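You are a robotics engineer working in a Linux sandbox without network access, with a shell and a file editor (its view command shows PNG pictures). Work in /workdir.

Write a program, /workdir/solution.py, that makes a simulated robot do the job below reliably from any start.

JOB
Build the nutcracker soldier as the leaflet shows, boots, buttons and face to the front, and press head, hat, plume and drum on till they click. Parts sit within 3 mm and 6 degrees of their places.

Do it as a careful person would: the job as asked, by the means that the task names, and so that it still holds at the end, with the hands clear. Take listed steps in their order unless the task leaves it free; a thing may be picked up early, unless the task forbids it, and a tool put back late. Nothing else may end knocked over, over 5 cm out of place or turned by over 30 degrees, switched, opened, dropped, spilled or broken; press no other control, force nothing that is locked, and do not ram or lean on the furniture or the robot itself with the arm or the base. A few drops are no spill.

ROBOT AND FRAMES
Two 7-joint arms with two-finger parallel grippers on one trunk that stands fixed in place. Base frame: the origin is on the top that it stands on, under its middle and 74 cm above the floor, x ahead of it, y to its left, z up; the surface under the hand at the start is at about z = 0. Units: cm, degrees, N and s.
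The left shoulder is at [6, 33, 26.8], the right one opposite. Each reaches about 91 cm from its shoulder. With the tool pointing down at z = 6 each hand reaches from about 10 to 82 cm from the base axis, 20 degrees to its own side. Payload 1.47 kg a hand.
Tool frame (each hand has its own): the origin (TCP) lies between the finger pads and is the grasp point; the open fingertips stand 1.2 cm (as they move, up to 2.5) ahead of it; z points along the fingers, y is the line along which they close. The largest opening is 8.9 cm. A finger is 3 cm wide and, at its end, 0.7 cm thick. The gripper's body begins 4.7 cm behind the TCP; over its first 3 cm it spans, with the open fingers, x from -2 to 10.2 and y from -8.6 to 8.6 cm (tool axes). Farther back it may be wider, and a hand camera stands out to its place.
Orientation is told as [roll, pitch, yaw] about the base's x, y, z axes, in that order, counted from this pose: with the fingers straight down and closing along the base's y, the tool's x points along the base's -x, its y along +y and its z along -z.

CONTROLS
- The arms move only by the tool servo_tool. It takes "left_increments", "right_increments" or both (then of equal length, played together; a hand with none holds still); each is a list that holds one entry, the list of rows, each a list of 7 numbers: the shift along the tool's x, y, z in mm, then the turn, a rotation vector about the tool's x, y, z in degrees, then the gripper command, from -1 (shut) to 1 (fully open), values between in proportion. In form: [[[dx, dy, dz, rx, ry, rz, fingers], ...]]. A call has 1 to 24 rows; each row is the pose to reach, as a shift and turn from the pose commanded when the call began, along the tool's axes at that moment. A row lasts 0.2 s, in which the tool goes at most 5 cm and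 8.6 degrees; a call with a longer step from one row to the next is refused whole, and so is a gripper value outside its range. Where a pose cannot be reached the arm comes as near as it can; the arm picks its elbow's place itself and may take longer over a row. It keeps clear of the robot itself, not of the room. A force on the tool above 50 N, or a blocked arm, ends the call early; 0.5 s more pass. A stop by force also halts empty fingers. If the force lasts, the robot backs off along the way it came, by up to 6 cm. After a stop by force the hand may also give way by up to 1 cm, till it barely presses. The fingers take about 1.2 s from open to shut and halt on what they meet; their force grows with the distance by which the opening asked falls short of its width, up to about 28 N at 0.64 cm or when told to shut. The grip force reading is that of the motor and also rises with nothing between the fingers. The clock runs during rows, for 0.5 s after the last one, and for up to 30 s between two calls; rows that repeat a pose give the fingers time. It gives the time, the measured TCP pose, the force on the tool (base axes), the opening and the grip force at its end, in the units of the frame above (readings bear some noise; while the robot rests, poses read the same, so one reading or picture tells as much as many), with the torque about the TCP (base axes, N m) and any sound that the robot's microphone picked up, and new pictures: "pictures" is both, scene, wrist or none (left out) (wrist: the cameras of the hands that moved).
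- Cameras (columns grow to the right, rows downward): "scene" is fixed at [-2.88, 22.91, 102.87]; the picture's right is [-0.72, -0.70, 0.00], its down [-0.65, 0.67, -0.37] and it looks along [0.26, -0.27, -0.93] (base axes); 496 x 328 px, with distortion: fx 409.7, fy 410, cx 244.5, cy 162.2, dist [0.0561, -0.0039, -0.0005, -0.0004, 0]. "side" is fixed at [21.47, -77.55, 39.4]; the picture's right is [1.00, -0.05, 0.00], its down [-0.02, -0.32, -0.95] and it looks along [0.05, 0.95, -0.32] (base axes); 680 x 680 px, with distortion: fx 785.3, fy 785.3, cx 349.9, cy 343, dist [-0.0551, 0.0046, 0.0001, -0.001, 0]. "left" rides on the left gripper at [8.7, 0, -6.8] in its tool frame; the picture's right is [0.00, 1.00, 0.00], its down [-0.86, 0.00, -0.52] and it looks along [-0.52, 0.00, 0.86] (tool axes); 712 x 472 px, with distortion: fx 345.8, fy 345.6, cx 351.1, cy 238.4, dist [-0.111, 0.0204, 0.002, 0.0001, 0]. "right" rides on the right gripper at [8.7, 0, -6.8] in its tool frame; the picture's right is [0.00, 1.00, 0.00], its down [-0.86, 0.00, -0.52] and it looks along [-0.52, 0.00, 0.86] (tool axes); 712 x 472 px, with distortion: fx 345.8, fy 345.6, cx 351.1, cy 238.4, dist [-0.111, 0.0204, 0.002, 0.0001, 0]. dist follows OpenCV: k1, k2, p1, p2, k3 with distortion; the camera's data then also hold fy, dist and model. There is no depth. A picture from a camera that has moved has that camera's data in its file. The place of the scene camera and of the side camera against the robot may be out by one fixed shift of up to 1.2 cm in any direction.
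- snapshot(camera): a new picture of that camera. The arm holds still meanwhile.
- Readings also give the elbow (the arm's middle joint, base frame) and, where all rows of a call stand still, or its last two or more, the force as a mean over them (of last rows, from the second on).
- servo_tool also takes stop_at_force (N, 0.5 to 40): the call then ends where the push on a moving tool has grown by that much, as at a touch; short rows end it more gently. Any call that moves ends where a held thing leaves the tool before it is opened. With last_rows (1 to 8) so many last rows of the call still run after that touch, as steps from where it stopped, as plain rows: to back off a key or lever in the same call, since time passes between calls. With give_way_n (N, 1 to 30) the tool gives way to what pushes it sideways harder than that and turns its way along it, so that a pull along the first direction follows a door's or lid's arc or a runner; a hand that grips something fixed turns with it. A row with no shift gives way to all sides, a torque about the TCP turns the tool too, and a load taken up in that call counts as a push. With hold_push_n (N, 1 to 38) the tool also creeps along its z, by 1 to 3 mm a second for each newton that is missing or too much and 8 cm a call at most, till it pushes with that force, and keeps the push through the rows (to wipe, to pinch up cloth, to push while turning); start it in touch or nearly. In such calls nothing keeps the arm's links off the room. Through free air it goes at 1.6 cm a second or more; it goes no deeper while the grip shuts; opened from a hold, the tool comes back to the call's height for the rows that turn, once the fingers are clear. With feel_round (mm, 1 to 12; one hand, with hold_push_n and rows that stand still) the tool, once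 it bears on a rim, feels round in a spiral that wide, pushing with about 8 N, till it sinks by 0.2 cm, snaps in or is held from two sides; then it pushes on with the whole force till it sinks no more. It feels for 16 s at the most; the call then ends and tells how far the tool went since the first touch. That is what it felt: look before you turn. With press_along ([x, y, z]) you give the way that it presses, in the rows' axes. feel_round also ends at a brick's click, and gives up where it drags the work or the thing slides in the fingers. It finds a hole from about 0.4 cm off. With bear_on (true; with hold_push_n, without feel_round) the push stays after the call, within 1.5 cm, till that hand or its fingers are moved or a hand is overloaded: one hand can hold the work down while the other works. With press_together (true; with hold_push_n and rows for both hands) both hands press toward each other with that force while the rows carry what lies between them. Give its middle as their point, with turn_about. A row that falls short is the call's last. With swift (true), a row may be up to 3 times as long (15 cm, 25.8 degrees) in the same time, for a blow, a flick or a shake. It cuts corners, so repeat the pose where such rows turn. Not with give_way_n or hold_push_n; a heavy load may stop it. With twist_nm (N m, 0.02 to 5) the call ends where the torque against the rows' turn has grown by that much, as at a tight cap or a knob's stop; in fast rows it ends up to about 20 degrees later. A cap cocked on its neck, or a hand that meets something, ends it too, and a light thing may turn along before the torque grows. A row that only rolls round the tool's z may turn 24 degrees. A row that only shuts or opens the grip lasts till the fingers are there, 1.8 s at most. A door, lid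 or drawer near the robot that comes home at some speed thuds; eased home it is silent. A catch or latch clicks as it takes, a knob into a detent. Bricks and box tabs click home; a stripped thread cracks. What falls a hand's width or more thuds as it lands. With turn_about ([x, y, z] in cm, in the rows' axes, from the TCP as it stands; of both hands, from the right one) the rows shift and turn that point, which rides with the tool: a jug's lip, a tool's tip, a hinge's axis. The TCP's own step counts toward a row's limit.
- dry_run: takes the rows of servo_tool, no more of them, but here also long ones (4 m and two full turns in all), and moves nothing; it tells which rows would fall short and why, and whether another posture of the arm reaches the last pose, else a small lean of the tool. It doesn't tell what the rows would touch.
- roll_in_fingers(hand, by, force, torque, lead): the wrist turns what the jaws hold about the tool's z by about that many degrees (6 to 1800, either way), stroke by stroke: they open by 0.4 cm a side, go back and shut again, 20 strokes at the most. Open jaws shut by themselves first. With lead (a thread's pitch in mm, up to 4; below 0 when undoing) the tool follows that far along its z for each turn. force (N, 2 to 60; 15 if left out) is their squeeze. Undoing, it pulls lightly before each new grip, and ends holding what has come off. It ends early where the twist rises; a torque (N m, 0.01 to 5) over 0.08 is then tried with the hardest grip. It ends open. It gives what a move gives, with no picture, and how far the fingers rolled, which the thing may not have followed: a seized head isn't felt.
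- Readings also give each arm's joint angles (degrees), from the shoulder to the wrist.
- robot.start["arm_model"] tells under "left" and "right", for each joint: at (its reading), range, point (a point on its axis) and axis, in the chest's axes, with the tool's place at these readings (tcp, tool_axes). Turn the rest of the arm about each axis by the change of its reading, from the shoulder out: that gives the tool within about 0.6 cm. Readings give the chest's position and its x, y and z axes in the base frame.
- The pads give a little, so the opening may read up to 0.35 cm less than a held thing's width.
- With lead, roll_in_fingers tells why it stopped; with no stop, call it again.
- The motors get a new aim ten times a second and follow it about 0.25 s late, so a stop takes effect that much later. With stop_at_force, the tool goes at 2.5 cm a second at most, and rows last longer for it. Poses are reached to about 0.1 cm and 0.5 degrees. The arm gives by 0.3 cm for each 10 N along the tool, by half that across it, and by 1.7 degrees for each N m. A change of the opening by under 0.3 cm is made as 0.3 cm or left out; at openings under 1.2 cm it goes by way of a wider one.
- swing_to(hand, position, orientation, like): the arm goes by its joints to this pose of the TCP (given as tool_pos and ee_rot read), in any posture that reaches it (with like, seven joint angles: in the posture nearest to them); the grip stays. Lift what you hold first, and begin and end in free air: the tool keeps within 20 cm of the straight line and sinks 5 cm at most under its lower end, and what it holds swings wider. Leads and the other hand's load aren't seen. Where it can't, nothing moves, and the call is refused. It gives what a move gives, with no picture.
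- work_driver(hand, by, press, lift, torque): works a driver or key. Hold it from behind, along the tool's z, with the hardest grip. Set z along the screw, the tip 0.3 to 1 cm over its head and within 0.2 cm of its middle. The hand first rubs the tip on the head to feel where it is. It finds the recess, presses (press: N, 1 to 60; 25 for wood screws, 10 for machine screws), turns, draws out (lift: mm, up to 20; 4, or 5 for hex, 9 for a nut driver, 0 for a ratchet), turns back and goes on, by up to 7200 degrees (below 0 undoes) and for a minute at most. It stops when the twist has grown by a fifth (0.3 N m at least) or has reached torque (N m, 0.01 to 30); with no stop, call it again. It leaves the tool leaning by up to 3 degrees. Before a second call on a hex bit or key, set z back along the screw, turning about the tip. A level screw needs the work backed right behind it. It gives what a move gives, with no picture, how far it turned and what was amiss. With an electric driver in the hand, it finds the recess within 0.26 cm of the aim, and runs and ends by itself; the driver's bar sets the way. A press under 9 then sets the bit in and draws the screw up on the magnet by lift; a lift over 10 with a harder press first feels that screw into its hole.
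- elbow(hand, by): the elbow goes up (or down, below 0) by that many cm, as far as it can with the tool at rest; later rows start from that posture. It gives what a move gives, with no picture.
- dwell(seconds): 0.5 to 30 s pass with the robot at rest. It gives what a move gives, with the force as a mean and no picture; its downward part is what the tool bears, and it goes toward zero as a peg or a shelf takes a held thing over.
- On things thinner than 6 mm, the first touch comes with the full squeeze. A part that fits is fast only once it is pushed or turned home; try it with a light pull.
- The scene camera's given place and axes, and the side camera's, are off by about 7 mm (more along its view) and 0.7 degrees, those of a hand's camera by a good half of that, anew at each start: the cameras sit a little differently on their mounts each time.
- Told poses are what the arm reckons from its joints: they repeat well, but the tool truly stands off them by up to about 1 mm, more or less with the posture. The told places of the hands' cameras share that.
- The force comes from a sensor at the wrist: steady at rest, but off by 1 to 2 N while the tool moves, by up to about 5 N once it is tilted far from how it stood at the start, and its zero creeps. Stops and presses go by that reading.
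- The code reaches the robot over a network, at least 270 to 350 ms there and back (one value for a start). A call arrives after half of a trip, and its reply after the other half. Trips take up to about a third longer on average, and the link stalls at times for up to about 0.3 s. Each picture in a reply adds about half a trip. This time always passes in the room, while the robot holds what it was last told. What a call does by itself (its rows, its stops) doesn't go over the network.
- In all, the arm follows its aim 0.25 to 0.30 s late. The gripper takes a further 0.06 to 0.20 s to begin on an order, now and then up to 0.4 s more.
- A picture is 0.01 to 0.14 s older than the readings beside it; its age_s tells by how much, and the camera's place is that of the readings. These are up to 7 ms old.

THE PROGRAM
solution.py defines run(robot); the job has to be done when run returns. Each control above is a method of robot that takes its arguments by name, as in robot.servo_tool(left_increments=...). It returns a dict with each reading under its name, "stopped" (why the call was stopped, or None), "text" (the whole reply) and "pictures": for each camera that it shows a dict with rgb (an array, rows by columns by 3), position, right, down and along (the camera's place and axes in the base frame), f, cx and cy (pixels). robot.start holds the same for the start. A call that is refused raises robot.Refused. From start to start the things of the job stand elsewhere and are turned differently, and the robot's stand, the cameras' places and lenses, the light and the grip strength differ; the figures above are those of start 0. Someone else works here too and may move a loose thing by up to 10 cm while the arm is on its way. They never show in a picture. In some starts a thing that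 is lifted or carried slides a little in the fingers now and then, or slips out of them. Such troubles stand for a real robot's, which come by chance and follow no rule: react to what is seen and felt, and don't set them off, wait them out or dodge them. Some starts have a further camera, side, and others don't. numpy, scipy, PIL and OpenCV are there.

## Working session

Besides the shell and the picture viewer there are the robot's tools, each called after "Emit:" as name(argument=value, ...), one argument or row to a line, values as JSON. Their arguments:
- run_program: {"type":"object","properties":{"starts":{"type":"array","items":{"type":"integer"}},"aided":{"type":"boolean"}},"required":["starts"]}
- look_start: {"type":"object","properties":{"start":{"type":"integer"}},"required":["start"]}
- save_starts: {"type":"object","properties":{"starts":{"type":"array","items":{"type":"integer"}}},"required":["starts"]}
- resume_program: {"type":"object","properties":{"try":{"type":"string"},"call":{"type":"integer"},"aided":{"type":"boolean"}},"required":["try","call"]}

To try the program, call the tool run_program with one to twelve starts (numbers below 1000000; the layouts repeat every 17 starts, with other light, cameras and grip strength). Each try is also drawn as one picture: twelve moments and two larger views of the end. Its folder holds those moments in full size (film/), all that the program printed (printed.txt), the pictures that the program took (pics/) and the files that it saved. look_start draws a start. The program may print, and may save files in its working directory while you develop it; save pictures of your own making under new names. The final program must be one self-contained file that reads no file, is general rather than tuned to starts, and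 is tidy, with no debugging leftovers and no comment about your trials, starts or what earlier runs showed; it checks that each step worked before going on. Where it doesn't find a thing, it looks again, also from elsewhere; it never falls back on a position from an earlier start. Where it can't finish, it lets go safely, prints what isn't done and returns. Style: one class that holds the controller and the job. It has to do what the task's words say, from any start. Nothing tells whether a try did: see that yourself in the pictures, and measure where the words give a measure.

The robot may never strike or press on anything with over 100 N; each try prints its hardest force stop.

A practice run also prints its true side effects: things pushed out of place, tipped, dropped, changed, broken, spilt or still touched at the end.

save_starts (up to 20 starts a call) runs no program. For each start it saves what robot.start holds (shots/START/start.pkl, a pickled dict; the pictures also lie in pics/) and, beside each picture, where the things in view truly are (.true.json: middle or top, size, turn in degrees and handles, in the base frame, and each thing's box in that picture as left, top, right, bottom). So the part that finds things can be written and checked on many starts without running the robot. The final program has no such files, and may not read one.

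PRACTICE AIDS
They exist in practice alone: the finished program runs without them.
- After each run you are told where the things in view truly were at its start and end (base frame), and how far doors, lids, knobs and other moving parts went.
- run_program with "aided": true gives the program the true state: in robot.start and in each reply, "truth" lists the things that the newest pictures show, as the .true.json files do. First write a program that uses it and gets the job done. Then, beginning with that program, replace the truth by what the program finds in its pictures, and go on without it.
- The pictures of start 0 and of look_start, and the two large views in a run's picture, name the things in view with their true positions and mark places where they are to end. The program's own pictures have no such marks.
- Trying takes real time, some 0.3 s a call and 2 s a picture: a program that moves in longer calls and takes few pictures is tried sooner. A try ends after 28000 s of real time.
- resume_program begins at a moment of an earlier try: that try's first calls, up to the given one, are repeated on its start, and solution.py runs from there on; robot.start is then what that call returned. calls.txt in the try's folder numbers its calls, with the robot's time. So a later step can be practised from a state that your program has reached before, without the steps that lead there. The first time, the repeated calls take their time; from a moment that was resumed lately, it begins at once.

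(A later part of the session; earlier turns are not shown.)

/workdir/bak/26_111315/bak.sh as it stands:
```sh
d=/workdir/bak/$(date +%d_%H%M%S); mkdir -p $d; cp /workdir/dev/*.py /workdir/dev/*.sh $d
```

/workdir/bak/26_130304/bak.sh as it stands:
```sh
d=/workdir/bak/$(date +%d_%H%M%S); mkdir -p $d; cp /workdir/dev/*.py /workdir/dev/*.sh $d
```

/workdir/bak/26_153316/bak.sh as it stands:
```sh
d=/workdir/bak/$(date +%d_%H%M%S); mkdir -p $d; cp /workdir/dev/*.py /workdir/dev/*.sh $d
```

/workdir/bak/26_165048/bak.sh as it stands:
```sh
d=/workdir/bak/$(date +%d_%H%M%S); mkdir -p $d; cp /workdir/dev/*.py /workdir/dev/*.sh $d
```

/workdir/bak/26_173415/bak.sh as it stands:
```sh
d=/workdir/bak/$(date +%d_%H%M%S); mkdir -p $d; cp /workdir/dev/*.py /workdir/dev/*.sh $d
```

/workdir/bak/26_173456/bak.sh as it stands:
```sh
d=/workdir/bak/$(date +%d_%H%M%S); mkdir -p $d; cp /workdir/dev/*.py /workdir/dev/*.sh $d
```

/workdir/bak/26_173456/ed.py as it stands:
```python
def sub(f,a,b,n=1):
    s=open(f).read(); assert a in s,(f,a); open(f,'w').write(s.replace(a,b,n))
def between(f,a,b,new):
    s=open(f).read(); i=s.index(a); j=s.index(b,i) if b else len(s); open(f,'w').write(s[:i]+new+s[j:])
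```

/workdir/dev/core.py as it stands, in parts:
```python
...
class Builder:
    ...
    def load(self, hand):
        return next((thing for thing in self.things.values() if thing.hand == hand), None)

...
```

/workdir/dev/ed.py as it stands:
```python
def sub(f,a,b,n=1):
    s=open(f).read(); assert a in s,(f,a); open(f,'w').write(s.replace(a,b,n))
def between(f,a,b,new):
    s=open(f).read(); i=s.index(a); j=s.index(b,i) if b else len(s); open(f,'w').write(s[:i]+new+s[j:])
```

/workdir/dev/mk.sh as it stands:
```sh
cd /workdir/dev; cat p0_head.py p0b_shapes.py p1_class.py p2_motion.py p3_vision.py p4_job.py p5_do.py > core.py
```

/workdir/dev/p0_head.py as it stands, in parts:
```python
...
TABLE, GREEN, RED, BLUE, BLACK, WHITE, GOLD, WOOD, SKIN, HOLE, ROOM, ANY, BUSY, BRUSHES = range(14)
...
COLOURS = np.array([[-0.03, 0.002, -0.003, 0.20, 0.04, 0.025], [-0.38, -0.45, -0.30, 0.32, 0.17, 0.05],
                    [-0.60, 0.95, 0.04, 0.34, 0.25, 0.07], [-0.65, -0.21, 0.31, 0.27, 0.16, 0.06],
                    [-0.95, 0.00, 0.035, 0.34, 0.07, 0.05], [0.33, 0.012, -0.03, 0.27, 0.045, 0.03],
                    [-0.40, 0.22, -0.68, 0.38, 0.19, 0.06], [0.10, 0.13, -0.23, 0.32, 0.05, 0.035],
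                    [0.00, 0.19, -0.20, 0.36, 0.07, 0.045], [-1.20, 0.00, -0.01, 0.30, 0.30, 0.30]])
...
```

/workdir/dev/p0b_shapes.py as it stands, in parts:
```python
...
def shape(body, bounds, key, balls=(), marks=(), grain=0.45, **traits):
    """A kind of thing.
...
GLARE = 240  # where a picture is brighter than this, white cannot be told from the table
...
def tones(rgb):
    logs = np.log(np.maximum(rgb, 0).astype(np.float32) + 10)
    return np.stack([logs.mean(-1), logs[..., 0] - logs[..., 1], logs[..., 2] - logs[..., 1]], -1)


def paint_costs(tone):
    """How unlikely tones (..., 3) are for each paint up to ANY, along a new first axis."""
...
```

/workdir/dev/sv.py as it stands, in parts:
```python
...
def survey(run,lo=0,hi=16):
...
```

View /workdir/view/a.png

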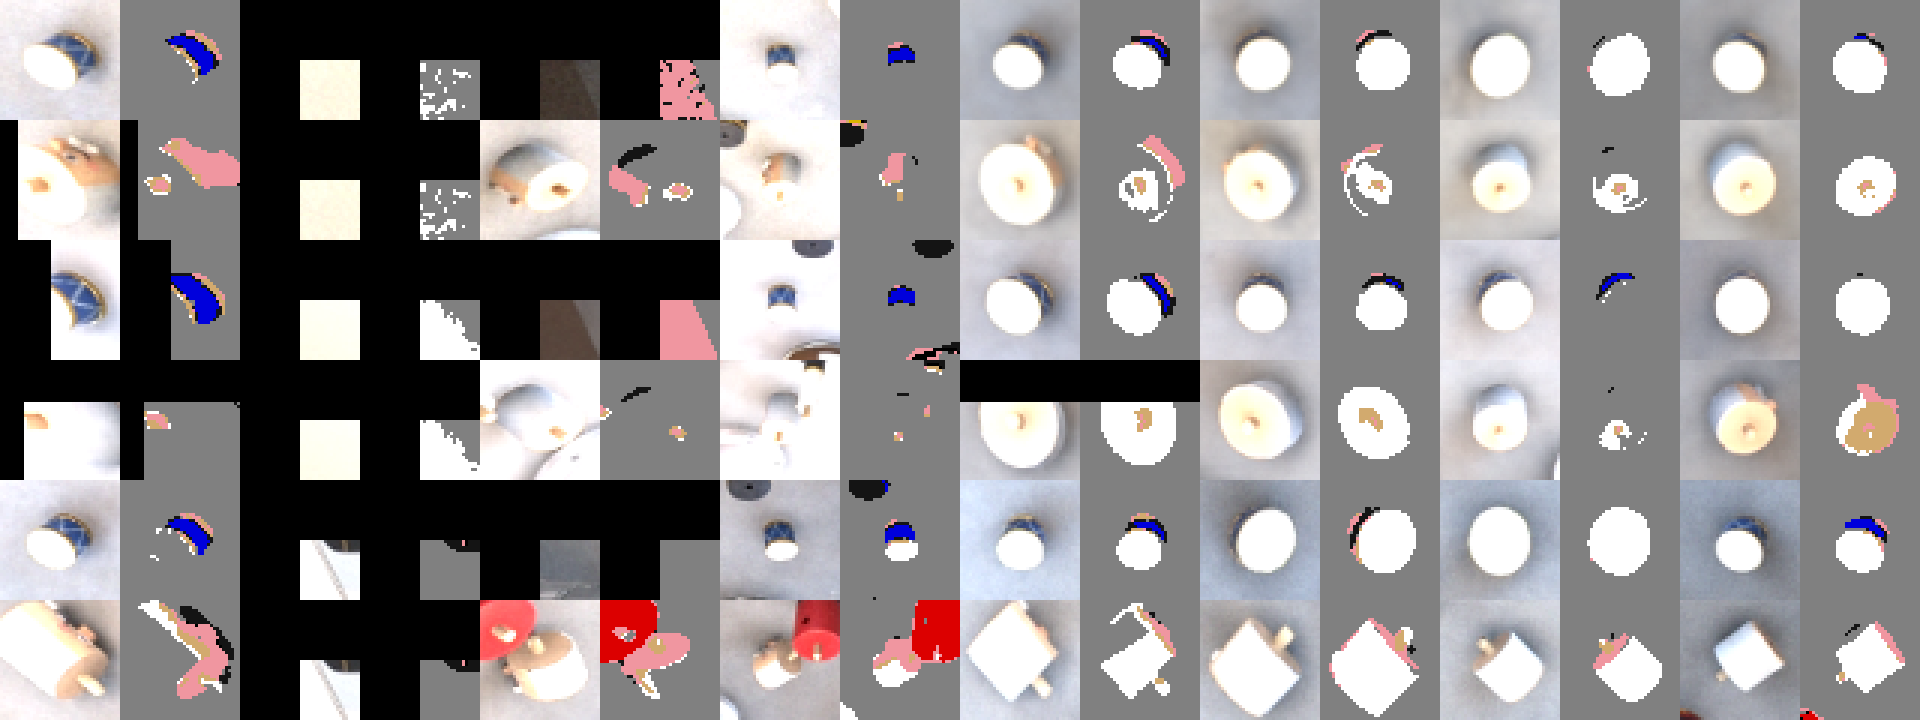

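```bash
cd /workdir/dev; sh bak.sh; ls; wc -l p*.py; grep -n "GLARE\|BLOT" p*.py
```

```text
__pycache__
au.py
bak.sh
c1.py
c2.py
c3.py
c4.py
cal0.pkl
cal14.pkl
cal15.pkl
cal16.pkl
cal2.pkl
cal3.pkl
cal4.pkl
cal9.pkl
chk.py
core.py
dev.py
dims.py
e.py
e1.py
e10.py
e11.py
e12.py
e13.py
e14.py
e15.py
e16.py
e17.py
e18.py
e2.py
e3.py
e4.py
e5.py
e6.py
e7.py
e8.py
e9.py
e_.py
ed.py
ex.py
fb.py
final.py
final_023.py
full.py
lay0.pkl
lay1.pkl
lay10.pkl
lay11.pkl
lay12.pkl
lay13.pkl
lay14.pkl
lay15.pkl
lay16.pkl
lay2.pkl
lay3.pkl
lay4.pkl
lay5.pkl
lay6.pkl
lay8.pkl
lay9.pkl
lg.py
mem.py
mem2.py
mk.sh
mont.py
notes.txt
o1
o2
p0_head.py
p0b_shapes.py
p1_class.py
p2_motion.py
p3_vision.py
p4_job.py
p5_do.py
q1.py
q10.py
q11.py
q12.py
q13.py
q14.py
q15.py
q16.py
q17.py
q18.py
q19.py
q2.py
q20.py
q21.py
q22.py
q23.py
q24.py
q25.py
q26.py
q27.py
q28.py
q29.py
q3.py
q30.py
q31.py
q32.py
q33.py
q34.py
q35.py
q36.py
q37.py
q38.py
q39.py
q4.py
q40.py
q41.py
q42.py
q43.py
q44.py
q45.py
q46.py
q47.py
q48.py
q49.py
q5.py
q50.py
q51.py
q52.py
q53.py
q54.py
q55.py
q56.py
q57.py
q58.py
q59.py
q6.py
q60.py
q7.py
q8.py
q9.py
res.py
resume.txt
rows.pkl
rows2.pkl
rp.py
shapes0.py
st.py
stub.py
survey.py
surveys.pkl
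sv.py
t1.py
t10.py
t11.py
t12.py
t13.py
t14.py
t15.py
t16.py
t17.py
t2.py
t3.py
t4.py
t5.py
t6.py
t7.py
t8.py
t9.py
te.py
tm.py
tour.py
tp.py
tq.py
tq2.py
tq3.py
tr.py
tr2.py
truth.py
tt.py
tv.py
tva.sh
vis0.py
x1.py
x2.py
   277 p0_head.py
   470 p0b_shapes.py
    21 p1_class.py
   407 p2_motion.py
   313 p3_vision.py
   383 p4_job.py
   587 p5_do.py
  2458 total
p0b_shapes.py:182:BLOT = shape([rod(-2.5, 2.5, 5.0, ANY)], [], None)  # covers a place that only looked like a lost thing
p0b_shapes.py:273:GLARE = 240  # where a picture is brighter than this, white cannot be told from the table
p0b_shapes.py:333:    glare = tone[..., 0] > tones(np.full(3, GLARE))[0]
p4_job.py:43:            self.cover(view, Record(name=thing.name, shape=BLOT, pose=shift(*decoy)))
```

```bash
cd /workdir/dev; grep -n "def paint_costs" -A75 p0b_shapes.py; cat q59.py; cat q60.py
```

```text
300:def paint_costs(tone):
301-    """How unlikely tones (..., 3) are for each paint up to ANY, along a new first axis."""
302-    costs = []
303-    for light, red, blue, *spreads in COLOURS.tolist():
304-        along = unit([red, blue]).tolist()
305-        d_red, d_blue = tone[..., 1] - red, tone[..., 2] - blue
306-        offsets = tone[..., 0] - light, d_red * along[0] + d_blue * along[1], d_blue * along[0] - d_red * along[1]
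307-        square = sum((offset / spread) ** 2 for offset, spread in zip(offsets, spreads))
308-        costs.append(np.minimum(3.5 * np.log1p(square / 4) + float(np.log(np.prod(spreads))), 0))
309-    costs.append(np.minimum.reduce([costs[paint] for paint in (TABLE, BLACK, WHITE, WOOD, SKIN)]))
310-    costs.append(np.minimum.reduce(costs))
311-    return np.array(costs, np.float32)
312-
313-
314-def rate_colours(view):
315-    """Fills in the cost of each paint over the grid, against the table as this picture shows it.
316-
317-    What looks like the table beyond its sure part is taken for the table as well.
318-    """
319-    pixels = to_pixels(view, GRID)
320-    tone = tones(cv2.remap(cv2.GaussianBlur(view.rgb, (0, 0), 0.7), pixels, None, cv2.INTER_LINEAR))
321-    bare = (view.behind == TABLE) & (view.depth > 0)
322-    bare = bare if bare.sum() > 2000 else view.depth > 20
323-    hue = np.median(tone[bare], axis=0)[1:]
324-    bare &= np.abs(tone[..., 1:] - hue).sum(-1) < 0.15
325-    usual = np.median(tone[bare], axis=0)
326-    local, offset = np.zeros_like(tone[::4, ::4]), (tone - usual)[::4, ::4]
327-    for tolerance in (0.6, 0.3, 0.2):
328-        weight = bare[::4, ::4, None] * np.exp(-((offset - local)[..., :1] / tolerance) ** 2)
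329-        local = (ndimage.gaussian_filter(weight * offset, (6, 6, 0))
330-                 / (ndimage.gaussian_filter(weight, (6, 6, 0)) + 0.03))
331-    view.table = usual + local
332-    costs = paint_costs(tone - cv2.resize(view.table, tone.shape[1::-1]))
333-    glare = tone[..., 0] > tones(np.full(3, GLARE))[0]
334-    costs[WHITE][glare] = costs[ANY][glare]
335-    table_too = (ndimage.uniform_filter(1.0 * (costs[TABLE] < costs[ANY] + 1), 45) > 0.55) & (view.depth > 15)
336-    for paints in (view.behind, view.bare[1]):
337-        paints[table_too & (paints == ROOM)] = TABLE
338-    slope = ndimage.gaussian_filter(ndimage.gaussian_gradient_magnitude(tone[..., 0], 1.0), 1.5)
339-    reddening = ndimage.white_tophat(ndimage.gaussian_filter(tone[..., 1], 1.0), 15)
340-    patterns = np.clip([np.log(slope / 0.022 + 1e-3), (reddening - 0.05) / 0.06], -1.0, 2.0)
341-    view.costs = np.concatenate([costs, np.take_along_axis(costs, view.behind[None], 0) - patterns]).astype(np.float16)
342-
343-
344-def grid_cells(camera, points):
345-    """The grid cell in which each point appears (0 if in none), and its depth."""
346-    seen = transform(inverse(camera).astype(np.float32), points)
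347-    depth = np.maximum(seen[..., 2], 1)
348-    rows, columns = GRID.shape[:2]
349-    column_ = (seen[..., 0] / (depth * GRID_STEP) + columns / 2).astype(int)
350-    row = (seen[..., 1] / (depth * GRID_STEP) + rows / 2).astype(int)
351-    inside = (column_ > 0) & (column_ < columns) & (row > 0) & (row < rows) & (depth > 3)
352-    return np.where(inside, row * columns + column_, 0), depth
353-
354-
355-def gain_at(view, paints, cells, depth):
356-    """How much better the paints explain these cells than what is known to be there."""
357-    costs = view.costs.reshape(len(view.costs), -1)
358-    gain = costs[view.behind.ravel()[cells], cells].astype(np.float32) - costs[paints, cells]
359-    free = view.depth.ravel()[cells] > depth - 0.4
360-    return np.clip(gain, -3, 3) * free, free
361-
362-
363-def model_edges(solids, scene, view, camera):
364-    """The edges that these solids should show in the view, with the paints on either side."""
365-    pixel = 1 / view.focal[0]
366-    eye = camera[:3, 3]
367-    spacing = 4 * pixel * np.linalg.norm(transform(solids[0].pose, solids[0].centre) - eye)
368-    points, along = map(np.vstack, zip(*[outline(one, eye, spacing) for one in solids]))
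369-    seen = transform(inverse(camera), points)
370-    spots = seen[:, :2] / np.maximum(seen[:, 2:], 0.1)
371-    keep = (seen[:, 2] > 3) & in_picture(view, spots, 6)
372-    points, seen, spots, along = points[keep], seen[keep], spots[keep], along[keep] @ camera[:3, :3]
373-    across = unit(along[:, :2] - spots * along[:, 2:])[:, ::-1] * [1, -1]
374-    probes = spots + pixel * np.array([-1.8, -0.4, 0, 0.4, 1.8])[:, None, None] * across
375-    depth, paint, normal = (found.reshape(5, len(spots), *found.shape[1:])
"""finder on all logged surveys; argv: part of 2, gain"""
from sv import *
runs=pickle.load(open('surveys.pkl','rb'))[int(sys.argv[1])::2]; want=float(sys.argv[2]) if len(sys.argv)>2 else 0
NAME={'plinth':'plinth','staff':'staff','plume':'plume','coat':'coat','hat':'soldier hat','drum':'drum','head':'head','leg':'booted leg','arm':'soldier arm'}
bad=0
for run in runs:
    b,V,truth=survey(run)
    if not truth: continue
    for h in HANDS if want else []:
        g=want/np.mean([np.median(v.rgb[:220]) for v in V if v.hand==h])
        for v in V:
            if v.hand==h: v.rgb=np.clip(v.rgb*g,0,255).astype('u1')
    b.find_all(V); out=[]
    for t in b.things.values():
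        if t.kind not in NAME: continue
        c=np.array([x['centre'] for x in truth if NAME[t.kind] in x['name']])
        d=np.linalg.norm((c-b.middle(t))[:,:2],axis=1).min() if len(c) else -1
        if t.lost or d>1.6: out.append('%s%s d%.1f'%(t.name,' LOST'*int(t.lost),d))
    bad+=bool(out)
    if out: print(run,out,flush=True)
print('bad',bad,'of',len(runs))
from sv import *
pal=np.array([(128,128,128),(0,140,60),(220,0,0),(0,0,220),(20,20,20),(255,255,255),(220,180,0),(210,170,110),(240,150,160),(0,0,0)],'u1'); rows=[]
def bright(V,want):
    for h in HANDS:
        g=want/np.mean([np.median(v.rgb[:220]) for v in V if v.hand==h])
        for v in V:
            if v.hand==h: v.rgb=np.clip(v.rgb*g,0,255).astype('u1')
if __name__=='__main__':
  for run in sys.argv[2:]:
    b,V,truth=survey(run); b.find_all(V); T={k:t.pose for k,t in b.things.items()}
    b,V,truth=survey(run); bright(V,float(sys.argv[1])); b.find_all(V)
    for name in ('drum','head'):
        t=b.things[name]; b.backdrop(V,['drum','head']); ims=[]
        for p in (t.pose,T[name]):
            t.pose=p; s=b.fit([b.at_rest(t)],V,(4,2))[0]; print(run,name,b.middle(t),'%.2f'%s,[round(b.likeness(t.shape,t.pose[None],[v])[0][0]) for v in V],[round(b.likeness(t.shape,t.pose[None],[v])[1][0]) for v in V])
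        for v in V:
            c,d=grid_cells(b.camera(v),b.middle(t)[None]); r,cc=divmod(c[0],GRID.shape[1]); rgb=cv2.remap(v.rgb,to_pixels(v,GRID),None,cv2.INTER_LINEAR); lab=pal[v.costs[:10].argmin(0)]
            f=lambda a:cv2.resize(np.pad(a,((20,20),(20,20),(0,0)))[r:r+40,cc:cc+40],(120,120),interpolation=cv2.INTER_NEAREST)
            ims.append(np.hstack([f(rgb),f(lab)]))
        rows.append(np.hstack(ims))
  cv2.imwrite('/workdir/view/a.png',np.vstack(rows)[...,::-1])
```

```bash
cd /workdir/dev; sed -n 255,299p p0b_shapes.py; grep -n "COLOURS" -B3 -A16 p0_head.py | head -60; sed -n 1,110p p3_vision.py
```

```text
def moved_by(poses, steps):
    """Poses (..., 4, 4) shifted by steps (..., 3) along the base's axes."""
    poses = np.array(poses)
    poses[..., :3, 3] += steps
    return poses


# ---------------------------------------------------------------------------- pictures

# How far (cm and degrees) a camera may be off in one picture, and on its mount.
ARM_SLACK = np.array([0.025] * 3 + [0.035] * 3)
MOUNT_SLACK = np.array([0.35, 0.35, 0.6, 0.35, 0.35, 0.35])
# How far a held part may be off: when just taken, in a firm grip, and once it has slid in the fingers.
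TAKEN = np.array([0.12, 0.06, 0.08, 0.6, 0.6, 5.0])
FIRM = np.array([0.03, 0.03, 0.03, 0.3, 0.3, 1.0])
SLIPPED = np.array([0.3, 0.05, 0.5, 0.6, 5.0, 6.0])
EDGE_WEIGHT = 1.0  # per pixel squared; neighbouring edge points share their errors
GLARE = 240  # where a picture is brighter than this, white cannot be told from the table
GRID_STEP = 1 / 190
GRID = np.stack(np.meshgrid(np.arange(-215, 216), np.arange(-135, 136)), -1) * GRID_STEP


def to_pixels(view, spots):
    """Pixels for spots, which are (x / z, y / z) in the camera's axes."""
    k1, k2, p1, p2, k3 = view.distortion
    x, y = spots[..., 0], spots[..., 1]
    r = x * x + y * y
    scale = 1 + r * (k1 + r * (k2 + r * k3))
    bent = np.stack([x * scale + 2 * p1 * x * y + p2 * (r + 2 * x * x),
                     y * scale + 2 * p2 * x * y + p1 * (r + 2 * y * y)], -1)
    return (bent * view.focal + view.middle).astype(np.float32)


def in_picture(view, spots, border):
    pixels = to_pixels(view, spots)
    return ((pixels > border) & (pixels < np.array(view.rgb.shape[1::-1]) - 1 - border)
            & (np.abs(spots) < 1.25)).all(-1)


def tones(rgb):
    logs = np.log(np.maximum(rgb, 0).astype(np.float32) + 10)
    return np.stack([logs.mean(-1), logs[..., 0] - logs[..., 1], logs[..., 2] - logs[..., 1]], -1)


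31-
32-# A paint's colour as logarithms against the table's: lightness, red/green and blue/green.
33-# Then its spread in lightness, in depth of colour and in hue.
34:COLOURS = np.array([[-0.03, 0.002, -0.003, 0.20, 0.04, 0.025], [-0.38, -0.45, -0.30, 0.32, 0.17, 0.05],
35-                    [-0.60, 0.95, 0.04, 0.34, 0.25, 0.07], [-0.65, -0.21, 0.31, 0.27, 0.16, 0.06],
36-                    [-0.95, 0.00, 0.035, 0.34, 0.07, 0.05], [0.33, 0.012, -0.03, 0.27, 0.045, 0.03],
37-                    [-0.40, 0.22, -0.68, 0.38, 0.19, 0.06], [0.10, 0.13, -0.23, 0.32, 0.05, 0.035],
38-                    [0.00, 0.19, -0.20, 0.36, 0.07, 0.045], [-1.20, 0.00, -0.01, 0.30, 0.30, 0.30]])
39-
40-
41-# ---------------------------------------------------------------------------- geometry
42-
43-def shift(x=0.0, y=0.0, z=0.0):
44-    pose = np.eye(4)
45-    pose[:3, 3] = x, y, z
46-    return pose
47-
48-
49-def turn(axis, degrees):
50-    pose = np.eye(4)
    # -------------------------------------------------------------------------- seeing

    def view_from(self, hand, picture):
        """A picture of this hand's camera, with what of the robot is in its way."""
        robot = STAND + [one for each in HANDS for one in placed(hand_solids(self.opening(each)), self.tool(each))]
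        for each in HANDS:
            for centre in self.arm_balls(each, self.joints(each)[None])[0]:
                robot += placed([LINK], shift(*centre))
        return Record(hand=hand, tool=self.tool(hand), rgb=picture["rgb"], robot=robot, off=np.eye(4),
                      focal=np.array([picture["f"], picture.get("fy", picture["f"])]),
                      middle=np.array([picture["cx"], picture["cy"]]),
                      distortion=picture.get("dist", [0.0] * 5), costs=None)

    def camera(self, view):
        return view.tool @ self.mount[view.hand] @ view.off

    def opaque(self, skip=()):
        return [thing for thing in self.things.values()
                if thing.pose is not None and thing.name not in skip and thing.name != "glass"]

    def backdrop(self, views, skip=()):
        """Works out what each view would show without the skipped things."""
        for view in views:
            if view.costs is None:
                depth, paint, _ = cast(view.robot, self.camera(view), GRID.reshape(-1, 2))
                view.bare = (np.float32(depth.reshape(GRID.shape[:2]) * in_picture(view, GRID, 1)),
                             np.uint8(paint.reshape(GRID.shape[:2])))
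            view.depth, view.behind = view.bare[0].copy(), view.bare[1].copy()
            view.depth[0, 0], view.owner = 0, np.full(GRID.shape[:2], -1, np.int8)
            for thing in self.opaque(skip):
                self.cover(view, thing)
            if view.costs is None:
                rate_colours(view)

    def cover(self, view, thing, solids=None):
        """Adds a thing, or some of its solids, to what the view is known to show."""
        corners = transform(inverse(self.camera(view)) @ thing.pose, thing.shape.corners)
        cells = (corners[:, :2] / np.maximum(corners[:, 2:], 0.1) - GRID[0, 0]) / GRID_STEP
        (left, top), (right, bottom) = np.maximum([cells.min(0), cells.max(0) + 2], 0).astype(int)
        box = np.s_[top:bottom, left:right]
        if GRID[box].size:
            solids = placed(solids or thing.shape.solids, thing.pose)
            depth, paint, _ = cast(solids, self.camera(view), GRID[box].reshape(-1, 2))
            nearer = (depth < view.depth[box].ravel() - 0.01).reshape(view.depth[box].shape)
            view.depth[box][nearer], view.owner[box][nearer] = depth[nearer.ravel()], THINGS.index(thing.name)
            view.behind[box][nearer] = np.minimum(paint, ANY)[nearer.ravel()]

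    def likeness(self, shape_, poses, views, thinning=1):
        """For each pose, how well the shape explains the views, and how much of it they show."""
        points = transform(poses, shape_.points[::thinning]).astype(np.float32)
        total, shown = np.zeros((2, len(poses)))
        for view in views:
            camera = self.camera(view)
            cells, depth = grid_cells(camera, points)
            gain, free = gain_at(view, shape_.paints[::thinning], cells, depth)
            eyes = transform(inverse(poses), camera[:3, 3])
            facing = np.sum(shape_.normals[::thinning] * (eyes[:, None] - shape_.points[::thinning]), -1)
            facing *= shape_.exposed[((eyes - shape_.points.mean(0)) @ DIRECTIONS.T).argmax(1), ::thinning]
            area = np.maximum(facing, 0) / depth ** 3 * (thinning * (shape_.grain / GRID_STEP) ** 2)
            total += (gain * area).sum(1)
            shown += (free * area).sum(1)
        return total, shown

    def key_spots(self, paints, height, views, region, slabs, size=0.0):
        """The places of a region ((x0, x1), (y0, y1)) where paints stand out most at this height.

        The table ends not far behind the leaflet.
        """
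        places = np.stack(np.meshgrid(*(np.arange(*span, 0.5) for span in region), [height]), -1)[:, :, 0]
        places[..., 2] += floor_under(places, slabs)
        total = np.zeros(places.shape[:2])
        for view in views:
            cells = grid_cells(self.camera(view), places)
            total += np.max([gain_at(view, paint, *cells)[0] for paint in paints], axis=0).clip(-0.7)
        if self.things["leaflet"].pose is not None:
            total[places[..., 0] > self.things["leaflet"].pose[0, 3] + 8] = total.min()
        total = ndimage.gaussian_filter(total, max(1.5, 0.4 * size))
        peaks = (total == ndimage.maximum_filter(total, 5)) & (total >= min(0.2 * total.max(), total.max()))
        return places[peaks][np.argsort(-total[peaks])[:8], :2]

    def refine_rests(self, shape_, rests, spread, views, slabs=(), tilts=(0, 180)):
        """Improves rests by random search; gives the poses of the best few that differ."""
        def merit_of(some, thinning):
            return in_chunks(lambda part: self.likeness(shape_, resting(shape_, part, slabs), views, thinning)[0],
                             some.reshape(-1, 5), 600).reshape(some.shape[:-1])

        rests = np.tile(rests, (1 + 600 // len(rests), 1)).astype(float)
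        rests[:, :2] += spread[:2] * self.random.normal(size=(len(rests), 2))
        merit = merit_of(rests, 6)
        for keep, scale, thinning in ((14, 1, 6), (10, 0.7, 4), (6, 0.4, 2), (6, 0.3, 2), (4, 0.12, 1)):
            rests = rests[distinct(shape_, resting(shape_, rests, slabs), merit, keep)]
            noise = np.insert(self.random.normal(size=(len(rests), 24, 5)), 0, 0, axis=1)
            rests = rests[:, None] + scale * noise * spread
            rests[..., 3] = rests[..., 3].clip(*tilts)
            merit = merit_of(rests, thinning)
            rests, merit = rests[np.arange(len(rests)), merit.argmax(1)], merit.max(1)
            if scale == 0.4 and shape_.tilts:
                best, leans = rests[np.argsort(-merit)[:2]], (0,)
                if spread[3]:
                    best, leans = np.vstack([best, end_for_end(shape_, best)]), (0, -10, 10)
                rests = np.array([(*rest[:3], np.clip(rest[3] + lean, *tilts), spin) for rest in best
                                  for lean in leans for spin in range(0, 1 if shape_.turns_freely else 360, 10)])
                merit = merit_of(rests, thinning)
        return list(resting(shape_, rests, slabs))

    def guesses(self, thing, views, region):
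        """Likely poses of a thing in a region, standing, lying or in the rack, the best first.

        A part that was lost may have fallen: onto the rack or the plinth, or to any tilt.
        """
```

```bash
cd /workdir/dev; cat > x3.py <<'E'
from ed import *
sub('p0b_shapes.py','''    tone = tones(cv2.remap(cv2.GaussianBlur(view.rgb, (0, 0), 0.7), pixels, None, cv2.INTER_LINEAR))
''','''    rgb = cv2.remap(cv2.GaussianBlur(view.rgb, (0, 0), 0.7), pixels, None, cv2.INTER_LINEAR)
    tone = tones(rgb)
''')
sub('p0b_shapes.py','''    glare = tone[..., 0] > tones(np.full(3, GLARE))[0]
    costs[WHITE][glare] = costs[ANY][glare]
''','''    warm_glare = (rgb[..., 0] > GLARE) & (rgb[..., 2] > 0.65 * GLARE)
    for paint, glare in ((WHITE, rgb.mean(-1) > GLARE), (WOOD, warm_glare), (SKIN, warm_glare)):
        costs[paint][glare] = costs[ANY][glare]
''')
sub('p0b_shapes.py',"where a picture is brighter than this, white cannot be told from the table","where a picture is brighter than this, light paints cannot be told apart")
E
PYTHONPATH=. python x3.py; sh mk.sh; export OMP_NUM_THREADS=1 OPENBLAS_NUM_THREADS=1; (timeout 570 python q59.py 0 190 > o1 2>&1 & timeout 570 python q59.py 1 190 > o2 2>&1; wait); cat o1 o2
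```

```text
029_start0 ['head LOST d0.2']
029_start4 ['plume LOST d0.0', 'drum LOST d0.1', 'head LOST d57.3']
021_start8 ['plume LOST d24.2', 'drum LOST d0.1', 'head LOST d0.1']
019_start12 ['plume LOST d53.8', 'drum LOST d0.1']
031_start106 ['plume LOST d24.9', 'head LOST d52.2']
031_start108 ['plume LOST d52.7', 'drum LOST d31.1', 'head LOST d58.3', 'other leg LOST d0.6']
031_start112 ['plume LOST d17.1', 'drum LOST d33.3']
032_start118 ['plume LOST d11.7', 'drum LOST d0.1']
033_start120 ['head LOST d1.0']
033_start122 ['plume LOST d10.5', 'drum LOST d0.0']
033_start124 ['plume LOST d0.1']
026_start1004 ['drum LOST d33.3']
031_start1006 ['plume d11.3', 'drum LOST d57.1']
030_start1010 ['plume LOST d55.1']
031_start1012 ['drum LOST d0.0']
032_start1014 ['plume LOST d56.3', 'drum LOST d19.6']
bad 16 of 29
029_start1 ['plume LOST d0.1']
021_start7 ['plume LOST d55.5', 'drum LOST d0.1']
027_start9 ['plume d12.0', 'drum LOST d0.2']
019_start11 ['plume LOST d56.5']
021_start13 ['drum LOST d0.1', 'head LOST d16.8']
021_start15 ['drum LOST d36.4']
031_start101 ['drum LOST d26.4']
031_start107 ['drum LOST d0.0', 'head LOST d0.3']
026_start109 ['plume LOST d55.2']
030_start111 ['plume d12.0', 'drum LOST d0.0']
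032_start113 ['plume LOST d56.3', 'drum LOST d57.5']
033_start115 ['plume LOST d57.0', 'drum LOST d44.6', 'other leg LOST d40.9']
033_start117 ['plume LOST d57.0']
032_start119 ['plume LOST d16.5']
033_start123 ['plume LOST d0.0', 'head LOST d52.3']
033_start125 ['drum LOST d36.0', 'head LOST d50.2']
033_start127 ['plume LOST d24.1']
024_start1003 ['plume LOST d50.4', 'drum LOST d41.4', 'head LOST d0.3']
026_start1005 ['drum LOST d40.1', 'other leg d31.0']
024_start1007 ['head LOST d0.2']
026_start1009 ['plume LOST d0.0', 'drum LOST d0.1', 'head LOST d0.2', 'other leg d46.4']
030_start1011 ['plume LOST d0.1']
032_start1013 ['head d48.7']
032_start1015 ['plume LOST d53.8', 'drum LOST d22.5']
bad 24 of 29
```

```bash
cd /workdir/dev; export OMP_NUM_THREADS=1 OPENBLAS_NUM_THREADS=1; cat > q61.py <<'E'
from sv import *
runs=pickle.load(open('surveys.pkl','rb')); o=[]
for run in runs:
    b,V,truth=survey(run)
    o.append((run,[np.mean([np.median(v.rgb[:220]) for v in V if v.hand==h]) for h in HANDS],[np.mean([(v.rgb[:220].max(-1)>250).mean() for v in V if v.hand==h]) for h in HANDS]))
o.sort(key=lambda r:-max(r[1]))
for r in o[:14]+o[-3:]: print(r[0],np.round(r[1]),np.round(r[2],3))
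print(np.corrcoef(np.array([r[1] for r in o]).T)[0,1], np.log([r[1] for r in o]).std())
E
python q61.py; sed -n 110,215p p3_vision.py
```

```text
033_start120 [186. 160.] [0.18 0.05]
032_start116 [173. 150.] [0.08 0.04]
029_start3 [157. 162.] [0.04 0.06]
021_start15 [144. 158.] [0.01 0.03]
032_start113 [153. 122.] [0.06 0.  ]
021_start8 [136. 152.] [0.01 0.03]
032_start114 [136. 149.] [0.   0.02]
027_start9 [134. 147.] [0.   0.03]
029_start0 [124. 146.] [0.01 0.04]
024_start1000 [129. 145.] [0.   0.03]
026_start1004 [118. 145.] [0.   0.03]
019_start11 [129. 145.] [0.01 0.04]
031_start110 [142. 145.] [0.03 0.02]
021_start14 [144. 133.] [0.01 0.01]
024_start1003 [107. 107.] [0. 0.]
029_start1 [ 90. 102.] [0. 0.]
030_start111 [102.  98.] [0. 0.]
0.6105700062130567 0.13498751646536208
        """
        shape_, poses, fallen = thing.shape, [], thing.lost and thing.kind in STEPS
        slabs = [self.things["rack"], self.things["plinth"]] if fallen else []
        paints, height = shape_.key
        turns, swivel = ([0], 0) if shape_.turns_freely else (np.arange(0, 360, 20), 15)
        stands = [pose for stand in self.rack_stands(thing) for pose in stand @ spins(Z, turns)]
        if stands and thing.name in ("staff", "plume") and not fallen:
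            merit, shown = self.likeness(shape_, np.array(stands), views)
            if (merit / (shown + 1)).max() > 0.3:
                return stands[merit.argmax()][None]
        if thing.name == "leaflet":
            rests = product(*(np.arange(*span, 1.5) for span in region), range(-105, -70, 6), [0], [0])
            poses += self.refine_rests(shape_, np.array(list(rests)), (0.7, 0.7, 3, 0, 0), views)
        elif thing.name not in ("staff", "plume"):
            size = np.ptp(shape_.corners[:, 0])
            spots, wide = self.key_spots(paints, height, views, region, slabs, size), max(0.5, size / 7)
            for tilt in (0, 180) if fallen else (0,):
                rests = np.array([(*spot, heading, tilt, 0) for spot in spots for heading in turns])
                poses += self.refine_rests(shape_, rests, (wide, wide, swivel, 0, 0), views, slabs)
        if shape_.tilts:
            spots = self.key_spots(paints, max(shape_.width / 2, 1.0), views, region, slabs)
            lying = ((65, 90, 110) if np.ptp(shape_.tilts) > 50 else (90,), shape_.tilts)
            for tilts, limits in [lying] + [((35, 70, 110, 145), (15, 165))] * fallen:
                rests = np.array([(*spot, heading, tilt, spin) for spot in spots for heading in range(0, 360, 20)
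                                  for tilt in tilts for spin in (0, 90, 180, 270)[:len(turns)]])
                poses += self.refine_rests(shape_, rests, (0.6, 0.6, 10, 6, 2 * swivel), views, slabs, limits)
        seated = [*spins(Z, turns), *ASKEW.get(thing.kind, [])]
        poses = np.array(poses + stands + [self.goal(seat) @ off for seat in self.free_seats(thing) for off in seated])
        merit = self.likeness(shape_, poses, views)[0]
        best = distinct(shape_, poses, merit, 6 if fallen else 4)
        return poses[best[merit[best] >= min(0.6 * merit.max(), merit.max())]]

    def choose(self, thing, poses, views):
        """Gives the thing that pose which, once fitted, agrees best in colours and edges.

        Tells whether that agreement is good enough to trust.
        """
        results = []
        for pose in poses:
            self.shift_stack(thing, pose)
            share = self.fit([self.at_rest(thing)], views, (4, 2))[0]
            merit, shown = self.likeness(thing.shape, thing.pose[None], views)
            results.append((merit[0] * share, thing.pose, share > 0.5 and merit[0] > 0.3 * shown[0] + 30))
        _, pose, trusted = max(results, key=lambda result: result[0])
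        self.shift_stack(thing, pose)
        return trusted

    def find_spin(self, thing, views, grouping):
        """Fits a part as it is, and turned about its axis to where the colours of its marks show.

        Shadows on the table can look like marks, so there the edges have the say. A held part
        seldom rolls, so that needs strong signs. Gives the share of the edges that is found.
        """
        poses = [thing.pose]
        if thing.shape.marks:
            self.backdrop(views, skip=[thing.name])
            for view in views:
                self.cover(view, thing, thing.shape.body)
            turned = thing.pose @ spins(Z, np.arange(0, 360, 3))
            merit = ndimage.gaussian_filter1d(self.likeness(thing.shape.marks, turned, views)[0], 0.7, mode="wrap")
            least = 0.35 * merit.max() + 0.65 * min(np.median(merit), 0)
            while len(poses) < 13 and merit.max() > least:
                poses.append(turned[merit.argmax()])
                merit[(merit.argmax() + np.arange(-4, 5)) % len(merit)] = -np.inf
        results = []
        for pose in poses:
            self.shift_stack(thing, pose)
            group = grouping(thing)
            share = self.fit([group], views, (5, 3, 2))[0]
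            colours = self.likeness(thing.shape.marks, thing.pose[None], views)[0][0] if thing.shape.marks else 0
            trust, doubt = 0.07 if thing.seat or thing.hand else 0.02, 25 if thing.hand else 3
            results.append((group.score + trust * colours - doubt * bool(results), share, thing.pose))
        _, share, pose = max(results, key=lambda result: result[0])
        self.shift_stack(thing, pose)
        return share

    def rack_stands(self, thing):
        """The poses in which the rack's holes hold this thing."""
        rack = self.things["rack"].pose
        if rack is None or thing.kind not in RACK_HOLES:
            return []
        return [rack @ shift(x, *RACK_HOLES[thing.kind]) for x in (-3, 3)]

    def free_seats(self, thing):
        """The seats for this kind of part that are empty and whose base is in place."""
        return [seat for seat in STEPS.get(thing.kind, [])
                if (seat.base == "plinth" or self.things[seat.base].seat)
                and all(other.seat is not seat for other in self.things.values())]

    def stack(self, thing):
        """A thing and all that is seated on it, each base before what it bears."""
        return [thing] + [rider for other in self.things.values() if other.seat and other.seat.base == thing.name
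                          for rider in self.stack(other)]

    def shift_stack(self, thing, pose):
        step = pose @ inverse(thing.pose)
        for rider in self.stack(thing):
            rider.pose = step @ rider.pose

    def at_rest(self, thing):
        """A thing that rests, and how far it may be off: seated, standing, set in a hole or lying."""
        middle, axis = self.middle(thing), thing.pose[:3, 2]
        lowest = transform(thing.pose, thing.shape.corners)[:, 2].min()
        if thing.seat:
            pivot, slack = thing.pose @ shift(z=thing.shape.joint), thing.shape.play
        elif abs(axis[2]) > 0.999 and (not thing.shape.tilts or lowest < 0.1):
```

```bash
cd /workdir/dev; export OMP_NUM_THREADS=1 OPENBLAS_NUM_THREADS=1; (timeout 570 python q59.py 0 168 > o1 2>&1 & timeout 570 python q59.py 1 168 > o2 2>&1; wait); cat o1 o2
```

```text
019_start12 ['plume LOST d54.0']
031_start106 ['head LOST d0.3']
031_start108 ['plume LOST d0.0', 'drum LOST d31.1', 'head LOST d0.2']
032_start118 ['plume LOST d11.8']
033_start120 ['head LOST d30.3']
033_start122 ['drum LOST d0.0', 'head LOST d0.7']
026_start1004 ['drum LOST d0.1']
031_start1006 ['drum LOST d0.0']
030_start1010 ['plume LOST d55.5']
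032_start1014 ['plume LOST d56.4', 'drum LOST d0.0']
bad 10 of 29
021_start7 ['drum LOST d13.7']
021_start13 ['drum LOST d0.1']
021_start15 ['drum LOST d0.1']
031_start101 ['drum LOST d8.4']
026_start109 ['plume LOST d55.1']
032_start113 ['drum LOST d0.1']
033_start115 ['plume LOST d0.1', 'drum LOST d0.1', 'other leg LOST d41.1']
033_start125 ['drum LOST d0.3', 'head LOST d57.5', 'other leg d46.8']
033_start127 ['plume LOST d24.1']
024_start1003 ['drum LOST d0.2']
026_start1005 ['other leg LOST d30.6']
026_start1009 ['head LOST d57.6']
032_start1015 ['drum LOST d0.1']
bad 13 of 29
```

```bash
cd /workdir/dev; cp p0b_shapes.py /tmp/p0b_keep.py; cat > x3.py <<'E'
from ed import *
sub('p0b_shapes.py','''    costs = paint_costs(tone - cv2.resize(view.table, tone.shape[1::-1]))
    warm_glare = (rgb[..., 0] > GLARE) & (rgb[..., 2] > 0.65 * GLARE)
    for paint, glare in ((WHITE, rgb.mean(-1) > GLARE), (WOOD, warm_glare), (SKIN, warm_glare)):
        costs[paint][glare] = costs[ANY][glare]
''','''    tone -= cv2.resize(view.table, tone.shape[1::-1])
    costs = paint_costs(tone)
    warm_glare = (rgb[..., 0] > GLARE) & (rgb[..., 2] > 0.65 * GLARE)
    costs[WHITE][rgb.mean(-1) > GLARE] = np.log(np.prod(COLOURS[WHITE, 3:]))
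    costs[ANY] = np.minimum(costs[ANY], costs[WHITE])
    for paint in (WOOD, SKIN):
        costs[paint][warm_glare] = costs[ANY][warm_glare]
''')
sub('p0b_shapes.py','''    tone -= cv2.resize(view.table, tone.shape[1::-1])
    costs = paint_costs(tone)
''','''    costs = paint_costs(tone - cv2.resize(view.table, tone.shape[1::-1]))
''')
E
PYTHONPATH=. python x3.py; sh mk.sh; export OMP_NUM_THREADS=1 OPENBLAS_NUM_THREADS=1; (timeout 570 python q59.py 0 168 > o1 2>&1 & timeout 570 python q59.py 1 168 > o2 2>&1; wait); cat o1 o2; grep -n "^TABLE\|^ROOM\| = range(" p0_head.py
```

```text
019_start12 ['plume LOST d54.2']
031_start108 ['plume LOST d0.0']
032_start118 ['plume LOST d11.7']
033_start120 ['head LOST d30.5']
030_start1010 ['plume LOST d56.6']
032_start1014 ['plume LOST d24.6']
bad 6 of 29
026_start109 ['plume LOST d56.6']
033_start115 ['plume LOST d0.1']
033_start127 ['plume LOST d24.1']
bad 3 of 29
27:TABLE_MIDDLE, TABLE_HALF = np.array([27.0, 8.0]), np.array([33.0, 48.0])
30:TABLE, GREEN, RED, BLUE, BLACK, WHITE, GOLD, WOOD, SKIN, HOLE, ROOM, ANY, BUSY, BRUSHES = range(14)
```

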